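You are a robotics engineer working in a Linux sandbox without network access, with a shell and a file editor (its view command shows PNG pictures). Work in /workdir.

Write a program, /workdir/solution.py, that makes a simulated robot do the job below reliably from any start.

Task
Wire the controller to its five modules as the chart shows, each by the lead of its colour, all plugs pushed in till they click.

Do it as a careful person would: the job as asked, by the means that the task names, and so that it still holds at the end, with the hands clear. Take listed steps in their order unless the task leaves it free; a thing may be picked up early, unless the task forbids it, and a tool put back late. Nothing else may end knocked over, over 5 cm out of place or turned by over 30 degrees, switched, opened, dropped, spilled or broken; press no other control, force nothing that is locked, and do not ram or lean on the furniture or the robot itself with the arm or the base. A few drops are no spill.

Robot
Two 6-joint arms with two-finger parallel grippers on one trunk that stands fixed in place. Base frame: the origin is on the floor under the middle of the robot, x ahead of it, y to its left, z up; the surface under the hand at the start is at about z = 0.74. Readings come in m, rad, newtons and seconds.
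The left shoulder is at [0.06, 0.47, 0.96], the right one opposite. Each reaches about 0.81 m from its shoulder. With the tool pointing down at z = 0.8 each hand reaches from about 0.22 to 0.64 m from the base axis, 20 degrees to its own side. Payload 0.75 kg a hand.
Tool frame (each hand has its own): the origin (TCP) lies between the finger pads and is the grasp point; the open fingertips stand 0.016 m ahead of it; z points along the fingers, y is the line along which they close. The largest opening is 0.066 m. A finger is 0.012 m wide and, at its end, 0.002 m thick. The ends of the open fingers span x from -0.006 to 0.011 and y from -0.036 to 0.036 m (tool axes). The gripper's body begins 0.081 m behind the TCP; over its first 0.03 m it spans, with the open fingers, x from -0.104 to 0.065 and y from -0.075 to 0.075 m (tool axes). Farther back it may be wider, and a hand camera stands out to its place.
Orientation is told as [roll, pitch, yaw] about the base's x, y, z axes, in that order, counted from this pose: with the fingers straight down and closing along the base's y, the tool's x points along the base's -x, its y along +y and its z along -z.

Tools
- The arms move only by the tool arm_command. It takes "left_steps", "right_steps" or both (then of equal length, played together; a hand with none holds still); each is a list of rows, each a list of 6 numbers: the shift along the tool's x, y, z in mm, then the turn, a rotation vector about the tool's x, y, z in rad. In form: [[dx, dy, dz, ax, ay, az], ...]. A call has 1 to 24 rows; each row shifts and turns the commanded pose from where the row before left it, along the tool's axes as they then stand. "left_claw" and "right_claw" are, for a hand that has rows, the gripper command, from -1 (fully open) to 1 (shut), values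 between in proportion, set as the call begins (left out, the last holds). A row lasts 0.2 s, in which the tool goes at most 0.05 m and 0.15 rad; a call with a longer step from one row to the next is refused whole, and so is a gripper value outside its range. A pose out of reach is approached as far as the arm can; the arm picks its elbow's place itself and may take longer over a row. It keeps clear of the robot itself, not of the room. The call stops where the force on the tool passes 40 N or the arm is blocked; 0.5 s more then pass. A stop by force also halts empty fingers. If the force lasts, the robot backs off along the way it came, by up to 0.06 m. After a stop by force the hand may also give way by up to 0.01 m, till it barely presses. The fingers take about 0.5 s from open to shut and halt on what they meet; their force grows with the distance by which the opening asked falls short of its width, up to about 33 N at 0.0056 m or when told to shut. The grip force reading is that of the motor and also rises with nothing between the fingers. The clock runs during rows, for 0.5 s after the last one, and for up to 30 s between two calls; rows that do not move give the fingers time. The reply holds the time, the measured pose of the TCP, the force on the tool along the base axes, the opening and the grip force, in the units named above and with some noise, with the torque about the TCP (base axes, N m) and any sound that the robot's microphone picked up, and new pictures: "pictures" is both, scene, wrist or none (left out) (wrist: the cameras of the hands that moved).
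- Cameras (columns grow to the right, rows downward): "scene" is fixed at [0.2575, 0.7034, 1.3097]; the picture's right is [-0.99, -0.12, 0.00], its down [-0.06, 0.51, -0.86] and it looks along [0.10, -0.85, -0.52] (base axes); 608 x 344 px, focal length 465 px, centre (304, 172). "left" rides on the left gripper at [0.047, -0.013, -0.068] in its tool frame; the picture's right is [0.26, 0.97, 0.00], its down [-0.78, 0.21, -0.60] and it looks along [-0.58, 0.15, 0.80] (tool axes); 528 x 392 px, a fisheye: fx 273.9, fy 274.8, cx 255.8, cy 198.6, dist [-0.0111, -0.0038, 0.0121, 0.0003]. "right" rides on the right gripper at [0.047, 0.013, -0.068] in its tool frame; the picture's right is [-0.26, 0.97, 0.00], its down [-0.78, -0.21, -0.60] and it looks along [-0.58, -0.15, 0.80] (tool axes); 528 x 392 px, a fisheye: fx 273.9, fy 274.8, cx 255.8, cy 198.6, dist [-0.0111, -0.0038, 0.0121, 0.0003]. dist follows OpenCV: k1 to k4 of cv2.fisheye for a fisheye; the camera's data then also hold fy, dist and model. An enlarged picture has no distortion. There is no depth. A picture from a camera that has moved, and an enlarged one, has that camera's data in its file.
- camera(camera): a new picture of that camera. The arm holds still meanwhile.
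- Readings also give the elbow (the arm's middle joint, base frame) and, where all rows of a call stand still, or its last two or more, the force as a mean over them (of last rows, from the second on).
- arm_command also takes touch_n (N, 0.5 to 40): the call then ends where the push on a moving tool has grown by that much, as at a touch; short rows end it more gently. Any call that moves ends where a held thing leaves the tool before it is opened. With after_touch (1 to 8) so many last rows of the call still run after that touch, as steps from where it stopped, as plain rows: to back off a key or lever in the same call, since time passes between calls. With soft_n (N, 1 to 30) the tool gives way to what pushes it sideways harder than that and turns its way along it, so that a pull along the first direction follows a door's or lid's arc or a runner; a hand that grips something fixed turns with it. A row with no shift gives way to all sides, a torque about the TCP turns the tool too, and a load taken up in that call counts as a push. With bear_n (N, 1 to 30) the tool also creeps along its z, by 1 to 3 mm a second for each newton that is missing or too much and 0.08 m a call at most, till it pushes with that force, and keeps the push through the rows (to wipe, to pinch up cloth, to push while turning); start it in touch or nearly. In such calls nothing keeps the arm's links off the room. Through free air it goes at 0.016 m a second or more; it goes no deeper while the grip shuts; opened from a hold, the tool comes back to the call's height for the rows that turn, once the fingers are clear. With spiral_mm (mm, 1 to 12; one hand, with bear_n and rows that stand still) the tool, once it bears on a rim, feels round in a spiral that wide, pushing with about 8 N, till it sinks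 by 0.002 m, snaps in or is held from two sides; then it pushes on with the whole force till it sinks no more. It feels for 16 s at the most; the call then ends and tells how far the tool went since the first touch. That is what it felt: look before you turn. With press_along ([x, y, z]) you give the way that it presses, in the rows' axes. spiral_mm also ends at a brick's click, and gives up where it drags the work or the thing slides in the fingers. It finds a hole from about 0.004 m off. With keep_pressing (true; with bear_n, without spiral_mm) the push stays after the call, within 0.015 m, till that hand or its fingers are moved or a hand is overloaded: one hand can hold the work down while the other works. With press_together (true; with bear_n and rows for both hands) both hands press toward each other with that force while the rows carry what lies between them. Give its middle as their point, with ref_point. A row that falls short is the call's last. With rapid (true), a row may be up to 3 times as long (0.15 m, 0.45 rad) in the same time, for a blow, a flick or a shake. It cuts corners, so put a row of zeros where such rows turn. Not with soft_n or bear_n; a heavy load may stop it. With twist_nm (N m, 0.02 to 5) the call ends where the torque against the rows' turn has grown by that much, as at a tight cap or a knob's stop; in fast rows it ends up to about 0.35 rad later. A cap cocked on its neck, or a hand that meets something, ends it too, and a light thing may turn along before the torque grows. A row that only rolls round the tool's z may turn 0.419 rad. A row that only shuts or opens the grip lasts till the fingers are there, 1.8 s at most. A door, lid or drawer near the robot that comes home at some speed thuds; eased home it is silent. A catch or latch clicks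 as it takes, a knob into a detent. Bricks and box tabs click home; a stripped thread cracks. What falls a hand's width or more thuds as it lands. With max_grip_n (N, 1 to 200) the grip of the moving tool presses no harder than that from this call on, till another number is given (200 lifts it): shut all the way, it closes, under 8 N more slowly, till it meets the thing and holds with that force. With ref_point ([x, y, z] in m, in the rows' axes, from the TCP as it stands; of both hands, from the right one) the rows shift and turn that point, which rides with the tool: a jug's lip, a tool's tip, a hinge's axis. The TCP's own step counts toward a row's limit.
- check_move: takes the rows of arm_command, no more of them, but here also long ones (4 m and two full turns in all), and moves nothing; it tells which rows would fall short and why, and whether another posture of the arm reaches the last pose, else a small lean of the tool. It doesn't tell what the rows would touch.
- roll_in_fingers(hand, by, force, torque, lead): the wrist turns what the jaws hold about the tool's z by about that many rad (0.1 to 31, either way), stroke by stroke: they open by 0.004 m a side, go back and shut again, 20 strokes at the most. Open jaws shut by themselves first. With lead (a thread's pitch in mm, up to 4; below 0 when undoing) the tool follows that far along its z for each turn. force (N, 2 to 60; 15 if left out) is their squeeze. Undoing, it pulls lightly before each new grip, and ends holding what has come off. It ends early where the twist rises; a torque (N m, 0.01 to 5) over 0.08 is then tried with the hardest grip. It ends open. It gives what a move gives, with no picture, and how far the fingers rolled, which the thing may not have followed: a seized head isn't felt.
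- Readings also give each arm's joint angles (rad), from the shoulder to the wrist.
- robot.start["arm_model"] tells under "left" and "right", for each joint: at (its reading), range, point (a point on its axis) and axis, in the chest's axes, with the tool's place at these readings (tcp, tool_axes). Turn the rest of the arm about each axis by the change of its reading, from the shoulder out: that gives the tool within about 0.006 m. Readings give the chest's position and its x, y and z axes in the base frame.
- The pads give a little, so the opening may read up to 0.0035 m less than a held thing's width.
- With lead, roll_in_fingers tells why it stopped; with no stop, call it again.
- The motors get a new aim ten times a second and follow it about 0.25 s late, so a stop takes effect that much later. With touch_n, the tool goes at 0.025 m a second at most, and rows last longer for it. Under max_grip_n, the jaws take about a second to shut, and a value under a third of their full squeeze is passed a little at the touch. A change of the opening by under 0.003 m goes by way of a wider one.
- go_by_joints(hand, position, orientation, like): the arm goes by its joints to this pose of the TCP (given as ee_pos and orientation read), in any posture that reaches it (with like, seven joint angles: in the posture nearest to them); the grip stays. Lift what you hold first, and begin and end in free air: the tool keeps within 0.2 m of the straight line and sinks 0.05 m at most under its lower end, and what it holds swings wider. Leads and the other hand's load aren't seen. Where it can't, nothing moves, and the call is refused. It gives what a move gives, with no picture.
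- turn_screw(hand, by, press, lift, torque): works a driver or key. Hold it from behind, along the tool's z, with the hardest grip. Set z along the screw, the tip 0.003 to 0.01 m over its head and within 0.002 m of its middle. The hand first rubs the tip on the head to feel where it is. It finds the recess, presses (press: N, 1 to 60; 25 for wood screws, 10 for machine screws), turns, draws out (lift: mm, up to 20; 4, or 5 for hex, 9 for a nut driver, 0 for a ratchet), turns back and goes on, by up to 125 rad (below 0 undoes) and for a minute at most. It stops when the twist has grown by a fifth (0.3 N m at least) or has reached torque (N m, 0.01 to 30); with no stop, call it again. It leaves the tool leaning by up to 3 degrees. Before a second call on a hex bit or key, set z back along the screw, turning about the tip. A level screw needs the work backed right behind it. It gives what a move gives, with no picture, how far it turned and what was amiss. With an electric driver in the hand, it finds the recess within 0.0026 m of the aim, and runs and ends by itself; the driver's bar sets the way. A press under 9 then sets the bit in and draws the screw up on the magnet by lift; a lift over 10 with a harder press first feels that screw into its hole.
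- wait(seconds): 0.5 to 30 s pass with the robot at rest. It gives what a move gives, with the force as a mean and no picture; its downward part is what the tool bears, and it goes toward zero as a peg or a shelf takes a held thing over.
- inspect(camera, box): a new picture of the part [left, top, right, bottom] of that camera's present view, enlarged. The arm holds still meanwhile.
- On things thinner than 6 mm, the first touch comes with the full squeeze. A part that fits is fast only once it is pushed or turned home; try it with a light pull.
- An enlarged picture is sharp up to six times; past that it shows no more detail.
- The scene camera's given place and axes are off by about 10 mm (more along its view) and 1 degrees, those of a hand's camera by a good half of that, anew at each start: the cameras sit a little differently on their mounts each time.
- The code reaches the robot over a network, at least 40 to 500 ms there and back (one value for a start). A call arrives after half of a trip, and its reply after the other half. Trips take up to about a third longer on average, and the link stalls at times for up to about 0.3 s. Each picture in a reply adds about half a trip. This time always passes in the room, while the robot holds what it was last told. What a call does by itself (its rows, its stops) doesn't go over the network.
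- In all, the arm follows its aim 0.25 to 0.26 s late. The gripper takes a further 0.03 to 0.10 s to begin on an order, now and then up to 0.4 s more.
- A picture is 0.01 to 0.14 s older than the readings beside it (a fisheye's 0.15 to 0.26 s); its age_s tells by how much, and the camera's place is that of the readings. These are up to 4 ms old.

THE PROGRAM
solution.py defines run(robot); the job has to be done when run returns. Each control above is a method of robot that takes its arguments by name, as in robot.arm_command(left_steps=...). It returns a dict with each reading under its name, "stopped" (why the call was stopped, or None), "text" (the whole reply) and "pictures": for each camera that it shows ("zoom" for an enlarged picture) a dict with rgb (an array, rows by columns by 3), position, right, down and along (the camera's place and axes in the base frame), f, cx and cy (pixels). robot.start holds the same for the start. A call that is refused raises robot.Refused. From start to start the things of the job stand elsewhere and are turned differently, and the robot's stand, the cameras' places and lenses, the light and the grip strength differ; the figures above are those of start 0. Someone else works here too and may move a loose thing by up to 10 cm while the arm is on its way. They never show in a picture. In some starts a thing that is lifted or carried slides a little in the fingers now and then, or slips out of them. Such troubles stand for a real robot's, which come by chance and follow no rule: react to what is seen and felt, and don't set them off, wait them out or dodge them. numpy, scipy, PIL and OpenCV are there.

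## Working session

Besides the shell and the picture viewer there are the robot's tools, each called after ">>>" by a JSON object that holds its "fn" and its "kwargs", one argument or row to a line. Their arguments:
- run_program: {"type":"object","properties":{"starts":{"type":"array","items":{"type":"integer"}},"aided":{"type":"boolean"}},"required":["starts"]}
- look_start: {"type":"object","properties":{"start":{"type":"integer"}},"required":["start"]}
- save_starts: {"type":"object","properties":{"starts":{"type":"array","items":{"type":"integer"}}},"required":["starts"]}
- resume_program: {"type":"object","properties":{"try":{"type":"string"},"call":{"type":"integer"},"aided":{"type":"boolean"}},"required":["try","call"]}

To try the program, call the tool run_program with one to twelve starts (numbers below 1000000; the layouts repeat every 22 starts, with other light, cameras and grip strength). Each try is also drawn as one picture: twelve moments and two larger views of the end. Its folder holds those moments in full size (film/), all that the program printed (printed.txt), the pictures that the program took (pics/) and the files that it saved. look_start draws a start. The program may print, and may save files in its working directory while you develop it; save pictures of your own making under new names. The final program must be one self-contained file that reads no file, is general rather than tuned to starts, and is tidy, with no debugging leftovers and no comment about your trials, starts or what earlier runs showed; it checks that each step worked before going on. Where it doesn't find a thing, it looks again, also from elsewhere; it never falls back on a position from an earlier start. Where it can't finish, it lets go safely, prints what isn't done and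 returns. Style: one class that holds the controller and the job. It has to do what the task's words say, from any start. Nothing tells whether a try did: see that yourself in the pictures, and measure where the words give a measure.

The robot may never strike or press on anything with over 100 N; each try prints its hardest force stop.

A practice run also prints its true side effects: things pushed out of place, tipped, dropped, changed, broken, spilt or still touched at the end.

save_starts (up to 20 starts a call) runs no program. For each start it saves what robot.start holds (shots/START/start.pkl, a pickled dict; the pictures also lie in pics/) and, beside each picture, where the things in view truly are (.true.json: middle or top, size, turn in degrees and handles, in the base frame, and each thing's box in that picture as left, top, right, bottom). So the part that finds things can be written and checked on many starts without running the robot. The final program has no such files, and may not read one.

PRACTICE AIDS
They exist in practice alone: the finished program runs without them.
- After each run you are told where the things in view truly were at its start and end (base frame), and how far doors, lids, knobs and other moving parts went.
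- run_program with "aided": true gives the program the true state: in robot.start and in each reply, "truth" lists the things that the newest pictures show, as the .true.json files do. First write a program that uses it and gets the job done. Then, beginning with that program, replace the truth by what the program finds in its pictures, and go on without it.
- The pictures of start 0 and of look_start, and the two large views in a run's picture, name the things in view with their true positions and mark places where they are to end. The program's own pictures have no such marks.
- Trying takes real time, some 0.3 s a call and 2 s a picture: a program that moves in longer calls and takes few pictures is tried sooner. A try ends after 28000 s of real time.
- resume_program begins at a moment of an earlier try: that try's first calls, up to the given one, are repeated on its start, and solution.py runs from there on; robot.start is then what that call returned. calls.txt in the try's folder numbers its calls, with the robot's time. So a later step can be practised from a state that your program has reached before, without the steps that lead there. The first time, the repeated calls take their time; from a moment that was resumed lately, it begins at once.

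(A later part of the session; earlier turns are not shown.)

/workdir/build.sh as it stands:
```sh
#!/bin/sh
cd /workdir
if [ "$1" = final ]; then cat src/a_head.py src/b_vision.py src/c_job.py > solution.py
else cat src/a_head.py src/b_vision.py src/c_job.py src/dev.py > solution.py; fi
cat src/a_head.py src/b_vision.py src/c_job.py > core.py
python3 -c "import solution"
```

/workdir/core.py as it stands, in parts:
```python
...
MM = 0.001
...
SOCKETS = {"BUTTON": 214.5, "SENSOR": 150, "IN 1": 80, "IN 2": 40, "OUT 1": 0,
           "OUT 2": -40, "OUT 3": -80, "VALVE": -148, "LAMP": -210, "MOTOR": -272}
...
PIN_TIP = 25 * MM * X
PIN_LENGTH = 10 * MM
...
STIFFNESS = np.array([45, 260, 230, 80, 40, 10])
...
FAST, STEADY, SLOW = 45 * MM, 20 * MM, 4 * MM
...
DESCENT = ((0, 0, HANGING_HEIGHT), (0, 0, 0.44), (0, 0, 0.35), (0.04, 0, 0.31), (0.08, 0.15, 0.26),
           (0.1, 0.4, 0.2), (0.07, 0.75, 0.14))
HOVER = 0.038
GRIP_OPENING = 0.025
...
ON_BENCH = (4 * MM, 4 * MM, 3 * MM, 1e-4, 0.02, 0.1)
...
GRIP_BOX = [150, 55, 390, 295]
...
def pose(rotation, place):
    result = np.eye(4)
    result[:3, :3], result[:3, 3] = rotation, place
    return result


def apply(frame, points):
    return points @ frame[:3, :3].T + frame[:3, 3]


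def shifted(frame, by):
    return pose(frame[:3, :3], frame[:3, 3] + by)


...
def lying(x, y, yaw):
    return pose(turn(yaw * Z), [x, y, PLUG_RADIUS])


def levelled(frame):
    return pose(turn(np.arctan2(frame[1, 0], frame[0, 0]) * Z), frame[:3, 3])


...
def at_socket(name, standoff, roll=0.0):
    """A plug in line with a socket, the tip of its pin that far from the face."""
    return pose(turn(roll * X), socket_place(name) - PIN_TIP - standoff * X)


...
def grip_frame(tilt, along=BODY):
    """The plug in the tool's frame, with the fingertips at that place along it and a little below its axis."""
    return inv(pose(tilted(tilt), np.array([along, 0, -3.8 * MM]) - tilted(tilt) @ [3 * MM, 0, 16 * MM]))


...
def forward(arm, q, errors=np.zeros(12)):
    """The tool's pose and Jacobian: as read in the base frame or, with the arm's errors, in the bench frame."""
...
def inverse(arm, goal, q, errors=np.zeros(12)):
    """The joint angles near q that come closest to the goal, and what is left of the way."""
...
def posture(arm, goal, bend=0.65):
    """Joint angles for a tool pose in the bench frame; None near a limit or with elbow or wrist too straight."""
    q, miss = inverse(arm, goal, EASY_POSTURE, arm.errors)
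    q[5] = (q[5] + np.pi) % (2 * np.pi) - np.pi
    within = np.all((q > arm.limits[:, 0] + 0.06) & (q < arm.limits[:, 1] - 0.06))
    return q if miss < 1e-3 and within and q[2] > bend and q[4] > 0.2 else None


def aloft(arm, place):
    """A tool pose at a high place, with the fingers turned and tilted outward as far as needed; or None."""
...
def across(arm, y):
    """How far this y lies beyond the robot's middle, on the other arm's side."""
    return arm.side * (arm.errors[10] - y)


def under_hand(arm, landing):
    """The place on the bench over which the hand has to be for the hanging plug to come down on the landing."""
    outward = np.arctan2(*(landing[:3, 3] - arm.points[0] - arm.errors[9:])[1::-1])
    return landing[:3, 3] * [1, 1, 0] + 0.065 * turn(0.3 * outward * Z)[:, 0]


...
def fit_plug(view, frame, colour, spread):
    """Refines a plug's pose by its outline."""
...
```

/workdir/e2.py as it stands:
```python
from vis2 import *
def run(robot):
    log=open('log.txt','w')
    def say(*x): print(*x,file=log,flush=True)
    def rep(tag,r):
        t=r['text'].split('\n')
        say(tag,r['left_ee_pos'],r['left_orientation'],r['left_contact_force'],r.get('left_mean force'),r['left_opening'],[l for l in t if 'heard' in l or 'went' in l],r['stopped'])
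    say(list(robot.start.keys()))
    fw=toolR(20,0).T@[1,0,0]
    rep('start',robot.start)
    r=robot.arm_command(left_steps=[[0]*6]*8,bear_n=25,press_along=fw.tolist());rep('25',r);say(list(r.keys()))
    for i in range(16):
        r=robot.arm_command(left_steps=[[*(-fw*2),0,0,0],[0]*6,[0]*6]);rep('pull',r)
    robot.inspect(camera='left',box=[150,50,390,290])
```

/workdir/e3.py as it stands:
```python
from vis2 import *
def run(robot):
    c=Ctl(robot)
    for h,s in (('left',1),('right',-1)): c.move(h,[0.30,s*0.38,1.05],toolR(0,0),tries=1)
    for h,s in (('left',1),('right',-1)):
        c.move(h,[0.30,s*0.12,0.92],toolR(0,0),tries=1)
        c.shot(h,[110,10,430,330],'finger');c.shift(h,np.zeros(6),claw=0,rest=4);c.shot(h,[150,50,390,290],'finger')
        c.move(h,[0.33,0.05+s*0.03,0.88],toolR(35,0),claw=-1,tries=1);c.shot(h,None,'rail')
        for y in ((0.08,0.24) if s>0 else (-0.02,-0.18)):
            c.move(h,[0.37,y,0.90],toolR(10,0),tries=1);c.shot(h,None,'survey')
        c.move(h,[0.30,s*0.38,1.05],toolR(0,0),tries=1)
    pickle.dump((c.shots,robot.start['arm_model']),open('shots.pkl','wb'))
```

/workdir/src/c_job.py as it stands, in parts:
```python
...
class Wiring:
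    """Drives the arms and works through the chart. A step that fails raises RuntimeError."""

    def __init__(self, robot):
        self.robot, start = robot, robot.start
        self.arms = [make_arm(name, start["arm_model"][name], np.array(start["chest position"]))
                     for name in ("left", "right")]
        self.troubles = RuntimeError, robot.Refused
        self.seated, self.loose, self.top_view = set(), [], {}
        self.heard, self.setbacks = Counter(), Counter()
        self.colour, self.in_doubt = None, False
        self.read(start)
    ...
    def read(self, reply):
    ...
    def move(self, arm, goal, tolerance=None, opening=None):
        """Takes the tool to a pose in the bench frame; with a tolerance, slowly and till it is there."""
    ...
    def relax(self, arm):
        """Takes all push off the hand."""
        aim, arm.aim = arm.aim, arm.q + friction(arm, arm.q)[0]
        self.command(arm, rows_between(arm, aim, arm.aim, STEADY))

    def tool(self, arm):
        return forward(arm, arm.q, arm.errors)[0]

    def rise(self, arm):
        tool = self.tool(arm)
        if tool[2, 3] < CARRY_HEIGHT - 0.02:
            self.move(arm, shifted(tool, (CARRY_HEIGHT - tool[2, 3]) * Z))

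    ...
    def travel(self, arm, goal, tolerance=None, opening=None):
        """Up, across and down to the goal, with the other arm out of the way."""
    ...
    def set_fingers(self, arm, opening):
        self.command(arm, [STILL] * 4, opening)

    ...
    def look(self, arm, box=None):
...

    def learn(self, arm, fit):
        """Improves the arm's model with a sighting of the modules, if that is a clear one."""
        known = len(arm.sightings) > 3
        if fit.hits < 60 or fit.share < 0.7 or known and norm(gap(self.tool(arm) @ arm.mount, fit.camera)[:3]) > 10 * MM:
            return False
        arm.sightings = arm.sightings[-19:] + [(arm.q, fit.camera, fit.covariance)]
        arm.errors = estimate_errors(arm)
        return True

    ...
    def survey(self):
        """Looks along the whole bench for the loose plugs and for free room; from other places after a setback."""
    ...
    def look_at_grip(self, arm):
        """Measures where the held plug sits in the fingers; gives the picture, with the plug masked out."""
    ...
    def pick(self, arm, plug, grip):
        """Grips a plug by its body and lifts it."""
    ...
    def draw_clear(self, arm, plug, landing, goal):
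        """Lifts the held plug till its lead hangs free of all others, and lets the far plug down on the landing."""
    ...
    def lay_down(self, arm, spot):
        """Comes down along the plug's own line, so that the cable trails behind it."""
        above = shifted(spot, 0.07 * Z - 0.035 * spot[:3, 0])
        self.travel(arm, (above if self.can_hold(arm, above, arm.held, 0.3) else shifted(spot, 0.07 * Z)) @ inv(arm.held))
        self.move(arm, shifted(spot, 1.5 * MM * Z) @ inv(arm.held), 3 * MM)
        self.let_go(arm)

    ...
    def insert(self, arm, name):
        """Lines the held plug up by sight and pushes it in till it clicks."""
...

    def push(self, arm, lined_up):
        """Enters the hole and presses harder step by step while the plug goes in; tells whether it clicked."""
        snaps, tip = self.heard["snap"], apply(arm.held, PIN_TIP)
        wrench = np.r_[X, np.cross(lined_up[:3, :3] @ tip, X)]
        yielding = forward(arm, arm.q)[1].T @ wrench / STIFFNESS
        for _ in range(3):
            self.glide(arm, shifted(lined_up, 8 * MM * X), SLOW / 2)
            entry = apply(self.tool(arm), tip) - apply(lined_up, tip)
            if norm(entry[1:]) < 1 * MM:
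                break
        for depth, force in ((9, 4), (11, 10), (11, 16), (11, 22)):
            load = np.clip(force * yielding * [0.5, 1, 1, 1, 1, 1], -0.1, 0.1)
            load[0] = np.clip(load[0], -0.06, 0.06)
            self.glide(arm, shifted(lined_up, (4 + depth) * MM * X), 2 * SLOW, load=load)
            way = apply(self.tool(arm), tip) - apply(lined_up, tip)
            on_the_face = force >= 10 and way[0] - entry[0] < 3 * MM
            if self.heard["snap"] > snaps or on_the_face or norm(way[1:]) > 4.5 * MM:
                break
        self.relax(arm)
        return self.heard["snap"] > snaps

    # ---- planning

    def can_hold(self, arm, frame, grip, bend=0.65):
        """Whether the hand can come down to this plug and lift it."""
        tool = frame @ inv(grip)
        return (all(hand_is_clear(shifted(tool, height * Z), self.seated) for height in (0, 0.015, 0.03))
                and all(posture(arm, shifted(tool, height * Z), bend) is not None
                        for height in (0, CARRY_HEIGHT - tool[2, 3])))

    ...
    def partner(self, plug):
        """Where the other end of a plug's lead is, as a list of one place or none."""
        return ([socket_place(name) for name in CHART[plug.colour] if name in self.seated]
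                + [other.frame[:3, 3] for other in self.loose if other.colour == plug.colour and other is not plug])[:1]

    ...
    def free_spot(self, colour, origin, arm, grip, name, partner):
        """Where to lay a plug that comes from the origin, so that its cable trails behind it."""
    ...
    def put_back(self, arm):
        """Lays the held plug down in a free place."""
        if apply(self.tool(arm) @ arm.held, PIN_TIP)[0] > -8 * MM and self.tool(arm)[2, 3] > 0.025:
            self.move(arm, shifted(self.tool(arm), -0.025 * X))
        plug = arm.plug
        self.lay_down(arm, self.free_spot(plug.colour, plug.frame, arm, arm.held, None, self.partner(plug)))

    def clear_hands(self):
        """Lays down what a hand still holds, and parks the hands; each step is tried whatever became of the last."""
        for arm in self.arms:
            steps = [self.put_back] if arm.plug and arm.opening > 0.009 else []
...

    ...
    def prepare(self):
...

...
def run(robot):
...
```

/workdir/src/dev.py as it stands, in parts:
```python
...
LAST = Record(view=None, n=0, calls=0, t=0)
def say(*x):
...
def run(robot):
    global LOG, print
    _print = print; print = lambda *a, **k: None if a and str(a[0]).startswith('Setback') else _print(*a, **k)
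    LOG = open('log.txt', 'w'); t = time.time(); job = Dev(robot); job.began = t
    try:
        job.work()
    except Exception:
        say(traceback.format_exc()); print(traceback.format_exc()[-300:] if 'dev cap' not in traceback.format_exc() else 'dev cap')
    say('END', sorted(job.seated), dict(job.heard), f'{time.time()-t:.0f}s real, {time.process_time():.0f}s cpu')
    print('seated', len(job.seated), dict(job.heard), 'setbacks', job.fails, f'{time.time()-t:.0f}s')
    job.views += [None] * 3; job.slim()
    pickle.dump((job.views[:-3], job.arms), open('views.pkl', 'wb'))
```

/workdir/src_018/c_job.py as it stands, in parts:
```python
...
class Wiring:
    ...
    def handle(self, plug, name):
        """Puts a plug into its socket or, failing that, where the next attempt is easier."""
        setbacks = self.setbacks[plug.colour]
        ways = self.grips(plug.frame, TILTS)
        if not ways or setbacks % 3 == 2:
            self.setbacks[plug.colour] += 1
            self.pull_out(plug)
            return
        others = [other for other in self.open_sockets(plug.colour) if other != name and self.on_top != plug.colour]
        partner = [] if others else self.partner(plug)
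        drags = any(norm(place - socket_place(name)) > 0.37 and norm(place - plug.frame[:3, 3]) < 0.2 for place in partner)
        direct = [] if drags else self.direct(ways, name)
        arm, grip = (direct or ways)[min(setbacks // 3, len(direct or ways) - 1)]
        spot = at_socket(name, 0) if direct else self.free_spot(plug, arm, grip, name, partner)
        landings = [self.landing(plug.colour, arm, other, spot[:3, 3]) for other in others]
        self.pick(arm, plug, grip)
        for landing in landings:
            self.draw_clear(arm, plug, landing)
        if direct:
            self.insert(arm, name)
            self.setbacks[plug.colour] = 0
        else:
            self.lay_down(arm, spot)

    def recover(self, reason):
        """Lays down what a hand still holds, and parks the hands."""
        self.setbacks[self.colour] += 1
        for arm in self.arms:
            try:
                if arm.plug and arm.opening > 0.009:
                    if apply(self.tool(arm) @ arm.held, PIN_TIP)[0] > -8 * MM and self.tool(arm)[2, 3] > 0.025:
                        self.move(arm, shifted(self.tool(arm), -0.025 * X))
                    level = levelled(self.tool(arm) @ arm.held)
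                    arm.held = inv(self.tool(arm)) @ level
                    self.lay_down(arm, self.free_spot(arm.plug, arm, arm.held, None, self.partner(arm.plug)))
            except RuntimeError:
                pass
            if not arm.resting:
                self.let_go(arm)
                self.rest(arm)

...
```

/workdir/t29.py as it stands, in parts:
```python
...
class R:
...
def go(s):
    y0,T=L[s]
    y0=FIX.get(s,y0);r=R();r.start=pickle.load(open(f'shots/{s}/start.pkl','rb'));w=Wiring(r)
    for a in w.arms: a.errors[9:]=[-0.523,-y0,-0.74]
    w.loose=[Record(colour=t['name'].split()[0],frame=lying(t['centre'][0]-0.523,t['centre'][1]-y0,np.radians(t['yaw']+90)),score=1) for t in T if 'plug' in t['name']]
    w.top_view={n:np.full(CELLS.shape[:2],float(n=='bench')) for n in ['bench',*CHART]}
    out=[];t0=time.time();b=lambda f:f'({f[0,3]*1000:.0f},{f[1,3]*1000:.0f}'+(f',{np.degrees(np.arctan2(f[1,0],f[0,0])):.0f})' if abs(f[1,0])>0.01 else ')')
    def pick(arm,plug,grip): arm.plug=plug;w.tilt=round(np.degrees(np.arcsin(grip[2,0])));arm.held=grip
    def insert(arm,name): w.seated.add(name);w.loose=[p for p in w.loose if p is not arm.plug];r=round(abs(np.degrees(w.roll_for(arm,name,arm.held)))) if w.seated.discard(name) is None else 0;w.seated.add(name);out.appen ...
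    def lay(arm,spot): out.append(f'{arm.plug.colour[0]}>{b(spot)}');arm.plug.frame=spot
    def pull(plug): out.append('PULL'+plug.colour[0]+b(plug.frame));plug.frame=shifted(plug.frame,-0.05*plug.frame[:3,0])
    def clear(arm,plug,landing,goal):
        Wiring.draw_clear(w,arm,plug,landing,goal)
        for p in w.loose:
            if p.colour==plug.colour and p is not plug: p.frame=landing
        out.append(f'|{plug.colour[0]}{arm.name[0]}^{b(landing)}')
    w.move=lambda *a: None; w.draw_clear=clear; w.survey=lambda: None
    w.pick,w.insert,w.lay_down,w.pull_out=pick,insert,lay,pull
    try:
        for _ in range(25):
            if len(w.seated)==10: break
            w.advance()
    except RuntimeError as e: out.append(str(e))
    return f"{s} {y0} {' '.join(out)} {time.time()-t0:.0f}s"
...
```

View /workdir/tmp/m.png

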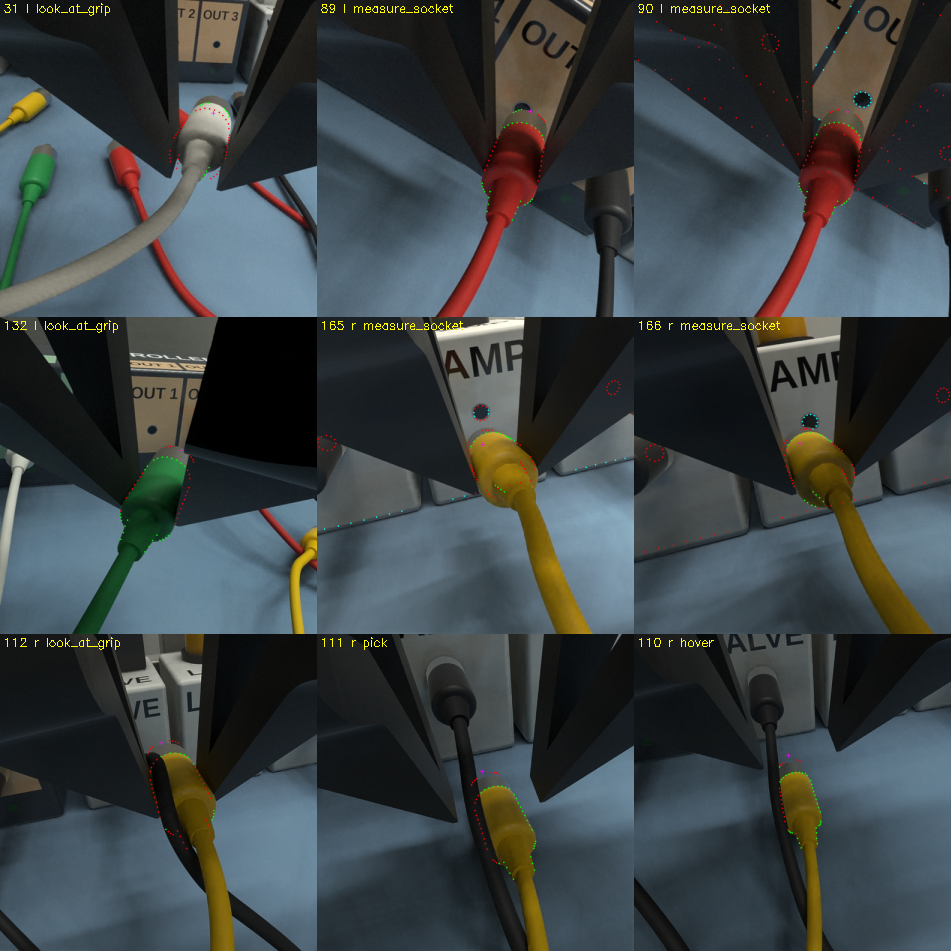

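```bash
cd /workdir && cp -r src src_020 && python3 - <<'E'
p='src/c_job.py';s=open(p).read()
a=s.index('    def push(');b=s.index('    # ---- planning')
s=s[:a]+'''    def push(self, arm, lined_up):
        """Feeds the plug in by small steps, holding its line and pressing harder where it lags; tells whether it clicked."""
        snaps, tip = self.heard["snap"], apply(arm.held, PIN_TIP)
        wrench = np.r_[X, np.cross(lined_up[:3, :3] @ tip, X)]
        yielding = forward(arm, arm.q)[1].T @ wrench / STIFFNESS
        self.glide(arm, shifted(lined_up, 8 * MM * X), SLOW / 2)
        entry = way = apply(self.tool(arm), tip) - apply(lined_up, tip)
        force, steer = 3, np.zeros(3)
        for _ in range(12):
            inside = way[0] - entry[0] > 3 * MM
            if self.heard["snap"] > snaps or force > (28 if inside else 10) or norm(way[1:]) > 5 * MM:
                break
            steer = np.clip(steer - 0.6 * way * [0, 1, 1], -3 * MM, 3 * MM)
            load = np.clip(force * yielding * [self.yaw_share if inside else 0.5, 1, 1, 1, 1, 1], -0.12, 0.12)
            self.glide(arm, shifted(lined_up, (way[0] + 4 * MM) * X + steer), SLOW, load=load)
            before, way = way, apply(self.tool(arm), tip) - apply(lined_up, tip)
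            force += 3 * (way[0] - before[0] < 2.5 * MM) + 2 * inside
        self.relax(arm)
        return self.heard["snap"] > snaps

'''+s[b:]
s=s.replace('''    """Drives the arms and works through the chart. A step that fails raises RuntimeError."""
''','''    """Drives the arms and works through the chart. A step that fails raises RuntimeError."""
    yaw_share = 0.5
''')
s=s.replace('''        plug = arm.plug
        self.lay_down(arm, self.free_spot(plug.colour, plug.frame, arm, arm.held, None, self.partner(plug)))
''','''        level = levelled(self.tool(arm) @ arm.held)
        arm.held = inv(self.tool(arm)) @ level
        origin = shifted(level, min(-0.13 - level[0, 3], 0) * X)
        self.lay_down(arm, self.free_spot(arm.plug.colour, origin, arm, arm.held, None, self.partner(arm.plug)))
''')
open(p,'w').write(s)
p='src/dev.py';s=open(p).read()
s=s.replace('''    def learn(self, arm, fit):''','''    glides = []
    def glide(self, arm, goal, pace, least=0.0, opening=None, load=0.0):
        g = dict(hand=arm.name, q0=arm.q, aim0=arm.aim, pace=pace, least=least, load=load, call=LAST.calls, push=bool(self.pushing), held=arm.plug is not None,
                 target=inverse(arm, goal, arm.q, arm.errors)[0])
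        super().glide(arm, goal, pace, least, opening, load)
        g.update(q1=arm.q, aim1=arm.aim, F=LAST.reply[arm.name + '_contact_force']); self.glides.append(g)
    def learn(self, arm, fit):''')
s=s.replace("open('views.pkl', 'wb'))","open('views.pkl', 'wb')); pickle.dump(job.glides, open('glides.pkl', 'wb'))")
open(p,'w').write(s)
E
cat > e4.py <<'E'

# ---- experiments
import random
ROLE = @@ROLE@@
class Exp(Dev):
    forced = None
    def roll_for(self, arm, name, grip):
        return self.forced if self.forced is not None else super().roll_for(arm, name, grip)
    def grab(self, arm, colours, tilt):
        self.survey()
        for colour in colours:
            for plug in sorted((p for p in self.loose if p.colour == colour), key=lambda p: -p.score):
                if self.can_hold(arm, plug.frame, grip_frame(tilt)):
                    self.colour = colour; self.pick(arm, plug, grip_frame(tilt)); return plug
        raise KeyError('nothing to grab')
    def pushes(self, arm):
        rng = random.Random(int(abs(arm.errors[10]) * 1e4)); colours = ['red', 'green'] if arm.side > 0 else ['red', 'white', 'black']
        names = [n for n in SOCKETS if -0.075 < across(arm, SOCKETS[n] * MM) < 0.022]
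        seat = None
        while time.time() - self.began < 1500:
            options = [(n, t, r) for n in names for t in (20, 28) for r in (0, 12, 24)
                       if self.can_hold(arm, at_socket(n, -PIN_LENGTH, -np.radians(r) * arm.side), grip_frame(t))]
            name, tilt, roll = rng.choice(options); self.yaw_share = rng.choice([0.5, 0.9])
            say('TRIAL', name.replace(' ', ''), tilt, roll, self.yaw_share)
            try:
                if seat:
                    frame = at_socket(seat[0], -PIN_LENGTH, seat[1]); self.seated.clear(); seat = None
                    if not self.can_hold(arm, frame, grip_frame(tilt), 0.4): tilt = 28
                    plug = Record(colour=self.colour, frame=frame)
                    grip = grip_frame(tilt)
                    self.travel(arm, shifted(frame, HOVER * Z) @ inv(grip), opening=GRIP_OPENING)
                    self.move(arm, shifted(frame, 13 * MM * Z) @ inv(grip), 2 * MM)
                    fit = fit_plug(self.look(arm, GRIP_BOX), frame, plug.colour, ON_BENCH)
                    self.move(arm, shifted(frame, fit.frame[:3, 3] - frame[:3, 3]) @ inv(grip), 1.5 * MM)
                    self.set_fingers(arm, 0); arm.plug, arm.held = plug, grip
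                    self.glide(arm, shifted(self.tool(arm), -0.04 * X), 2 * SLOW)
                    self.rise(arm); self.look_at_grip(arm)
                else:
                    plug = self.grab(arm, colours, tilt); colours = [plug.colour]
                    self.draw_clear(arm, plug, lying(-0.15, arm.errors[10] + 0.0, 0), at_socket(name, 0))
                self.forced = -np.radians(roll) * arm.side
                self.insert(arm, name); seat = name, self.forced
            except RuntimeError as e:
                say('SETBACK', e); self.forced = None; self.clear_hands()
            self.forced = None
    def landings(self, arm):
        rng = random.Random(1); plug = self.grab(arm, ['green', 'yellow'] if arm.side > 0 else ['black', 'white'], 20)
        V = dict(A=DESCENT,
                 B=((0, 0, .51), (0, 0, .40), (.08, 0, .36), (.16, 0, .30), (.21, .1, .23), (.2, .5, .17), (.1, .85, .13)),
                 C=((0, 0, .51), (0, 0, .41), (.10, 0, .37), (.2, 0, .29), (.26, .1, .2), (.18, .7, .14)))
        n = 0; y0 = -arm.errors[10]
        while time.time() - self.began < 1500:
            key = 'BCBCA'[n % 5]; n += 1
            ly = arm.side * rng.choice([-0.04, -0.02, 0.0, 0.05, 0.1]) - y0; lx = rng.choice([-0.125, -0.15, -0.19])
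            aside = rng.choice([0.07, 0.12, 0.2]); over = under_hand(arm, lying(lx, ly, 0)); gy = np.clip(ly + arm.side * aside, -0.27, 0.215)
            here = self.tool(arm)[:3, 3]
            way = [np.array([-0.15, here[1] + arm.side * max(across(arm, here[1]) - 0.03, 0), h]) for h in (0.2, 0.36, 0.51)]
            way += [over + [-b, p * arm.side * max(arm.side * (gy - over[1]), 0.12), h] for b, p, h in V[key]]
            tools = [aloft(arm, p) for p in way]
            if any(t is None for t in tools): say('SKIP', key, lx, round(ly + y0, 2), [t is None for t in tools]); continue
            try:
                for t in tools: self.move(arm, t)
                goal = pose(np.eye(3), [-0.035, gy, 0.04]) @ inv(grip_frame(20))
                if posture(arm, goal) is None: goal = shifted(goal, arm.side * 0.04 * Y)
                self.travel(arm, goal)
            except RuntimeError as e:
                say('SETBACK', key, e); continue
            r = self.robot.camera(camera='scene'); LAST.calls += 1
            P = [t for t in r['truth'] if t['name'].startswith(plug.colour + ' plug')]
            P = [(np.array(t['centre']) + [-0.523, -y0, -0.74], t['yaw']) for t in P]
            P = [(c, a) for c, a in P if norm(c - [-0.035, goal[1, 3], 0.04]) > 0.03]
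            say('LAND', key, 'lx', lx, 'base', round(arm.side * (ly + y0), 2), 'aside', aside, 'tilt', round(np.degrees(np.arccos(-tools[4][2, 2]))),
                *[f'off {(c[0]-lx)*1000:.0f} {arm.side*(c[1]-ly)*1000:.0f} z {c[2]*1000:.0f} yaw {arm.side*((a+180)%180-90):.0f}' for c, a in P])
    def work(self):
        self.prepare()
        kind, k = ROLE[round(self.robot.start['left_ee_pos'][0], 4)]
        getattr(self, kind)(self.arms[k])
Dev = Exp
E
python3 - <<'E'
import pickle
roles={1:('pushes',1),2:('pushes',0),8:('pushes',0),7:('pushes',1),12:('pushes',1),13:('pushes',0),3:('landings',1),4:('landings',0),19:('landings',0),16:('landings',1)}
R={round(float(pickle.load(open(f'shots/{s}/start.pkl','rb'))['left_ee_pos'][0]),4):v for s,v in roles.items()}
print(R)
import subprocess;subprocess.run('sh build.sh',shell=True)
open('solution.py','a').write(open('e4.py').read().replace('@@ROLE@@',repr(R)))
E
python3 -c "import solution"; python3 -c "
import json,glob;print(json.load(open(glob.glob('shots/3/pics/*scene*true.json')[0]))[:2] if isinstance(json.load(open(glob.glob('shots/3/pics/*scene*true.json')[0])),list) else str(json.load(open(glob.glob('shots/3/pics/*scene*true.json')[0])))[:600])"
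python3 - <<'E'
import pickle,numpy as np
from core import *
class R:
    Refused=KeyError
r=R();r.start=pickle.load(open('shots/0/start.pkl','rb'));w=Wiring(r)
for a in w.arms: a.errors[9:]=[-0.523,0,-0.74]
a=w.arms[0]
for x in (-0.4,-0.35,-0.3):
  for z in (0.14,0.2,0.29):
    print(x,z,[None if (t:=aloft(a,np.array([x,y,z]))) is None else round(float(posture(a,t,0.4)[2]),1) for y in (-0.05,0,0.1,0.2,0.25,0.3,0.35,0.4)])
E
```

```text
{0.4394: ('pushes', 1), 0.3124: ('pushes', 0), 0.3455: ('pushes', 0), 0.3317: ('pushes', 1), 0.3303: ('pushes', 1), 0.2673: ('pushes', 0), 0.341: ('landings', 1), 0.3114: ('landings', 0), 0.3406: ('landings', 0), 0.4259: ('landings', 1)}
{'time_s': 0.0, 'things': [{'name': 'green lead', 'centre': [0.334, 0.046, 0.743], 'corners': [[0.266, 0.06, 0.742], [0.269, 0.014, 0.742], [0.426, 0.033, 0.747], [0.417, 0.086, 0.747]], 'top_z': 0.747, 'box': [163, 188, 236, 237]}, {'name': 'green plug', 'centre': [0.44, 0.09, 0.747], 'size': [0.015, 0.015, 0.05], 'yaw': -81.0, 'tilt': 90, 'foot_top_z': [0.74, 0.755], 'box': [221, 178, 239, 190]}, {'name': 'green plug', 'centre': [0.448, 0.036, 0.747], 'size': [0.015, 0.015, 0.05], 'yaw': -81.0, 'tilt': 90, 'foot_top_z': [0.74, 0.755], 'box': [236, 189, 253, 201]}, {'name': 'white lead', 'cen
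-0.4 0.14 [1.4, 1.7, 2.1, 2.4, 2.6, 2.7, 2.9, 3.0]
-0.4 0.2 [1.4, 1.6, 2.0, 2.4, 2.5, 2.6, 2.7, 2.8]
-0.4 0.29 [1.2, 1.5, 1.9, 2.2, 2.3, 2.4, 2.5, 2.5]
-0.35 0.14 [1.4, 1.6, 2.1, 2.4, 2.6, 2.7, 2.8, 2.9]
-0.35 0.2 [1.3, 1.6, 2.0, 2.4, 2.5, 2.6, 2.7, 2.8]
-0.35 0.29 [1.2, 1.5, 1.9, 2.2, 2.3, 2.4, 2.5, 2.5]
-0.3 0.14 [1.3, 1.6, 2.0, 2.4, 2.5, 2.7, 2.8, 2.8]
-0.3 0.2 [1.3, 1.6, 2.0, 2.3, 2.5, 2.6, 2.7, 2.7]
-0.3 0.29 [1.2, 1.4, 1.9, 2.2, 2.3, 2.4, 2.5, 2.5]
```

```bash
cd /workdir && grep -n "truth" e3.py e2.py e1.py | head -5; sed -i "s/kind, k = ROLE\[round(self.robot.start\['left_ee_pos'\]\[0\], 4)\]/kind, k = ROLE[min(ROLE, key=lambda p: norm(np.subtract(p, self.robot.start['left_ee_pos'])))]/" e4.py; sed -i "s/for t in r\['truth'\] if/for t in (r['truth']['things'] if isinstance(r['truth'], dict) else r['truth']) if/" e4.py
cat > mk4.py <<'E'
import pickle,subprocess,sys
roles=eval(sys.argv[1])
R={tuple(round(float(v),4) for v in pickle.load(open(f'shots/{s}/start.pkl','rb'))['left_ee_pos']):v for s,v in roles.items()}
subprocess.run('sh build.sh',shell=True)
open('solution.py','a').write(open('e4.py').read().replace('@@ROLE@@',repr(R)))
E
python3 mk4.py "{1:('pushes',1),2:('pushes',0),8:('pushes',0),7:('pushes',1),12:('pushes',1),13:('pushes',0),3:('landings',1),4:('landings',0),19:('landings',0),16:('landings',1)}"; python3 -c "import solution"; tail -5 solution.py
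```

```text
    def work(self):
        self.prepare()
        kind, k = ROLE[min(ROLE, key=lambda p: norm(np.subtract(p, self.robot.start['left_ee_pos'])))]
        getattr(self, kind)(self.arms[k])
Dev = Exp
```

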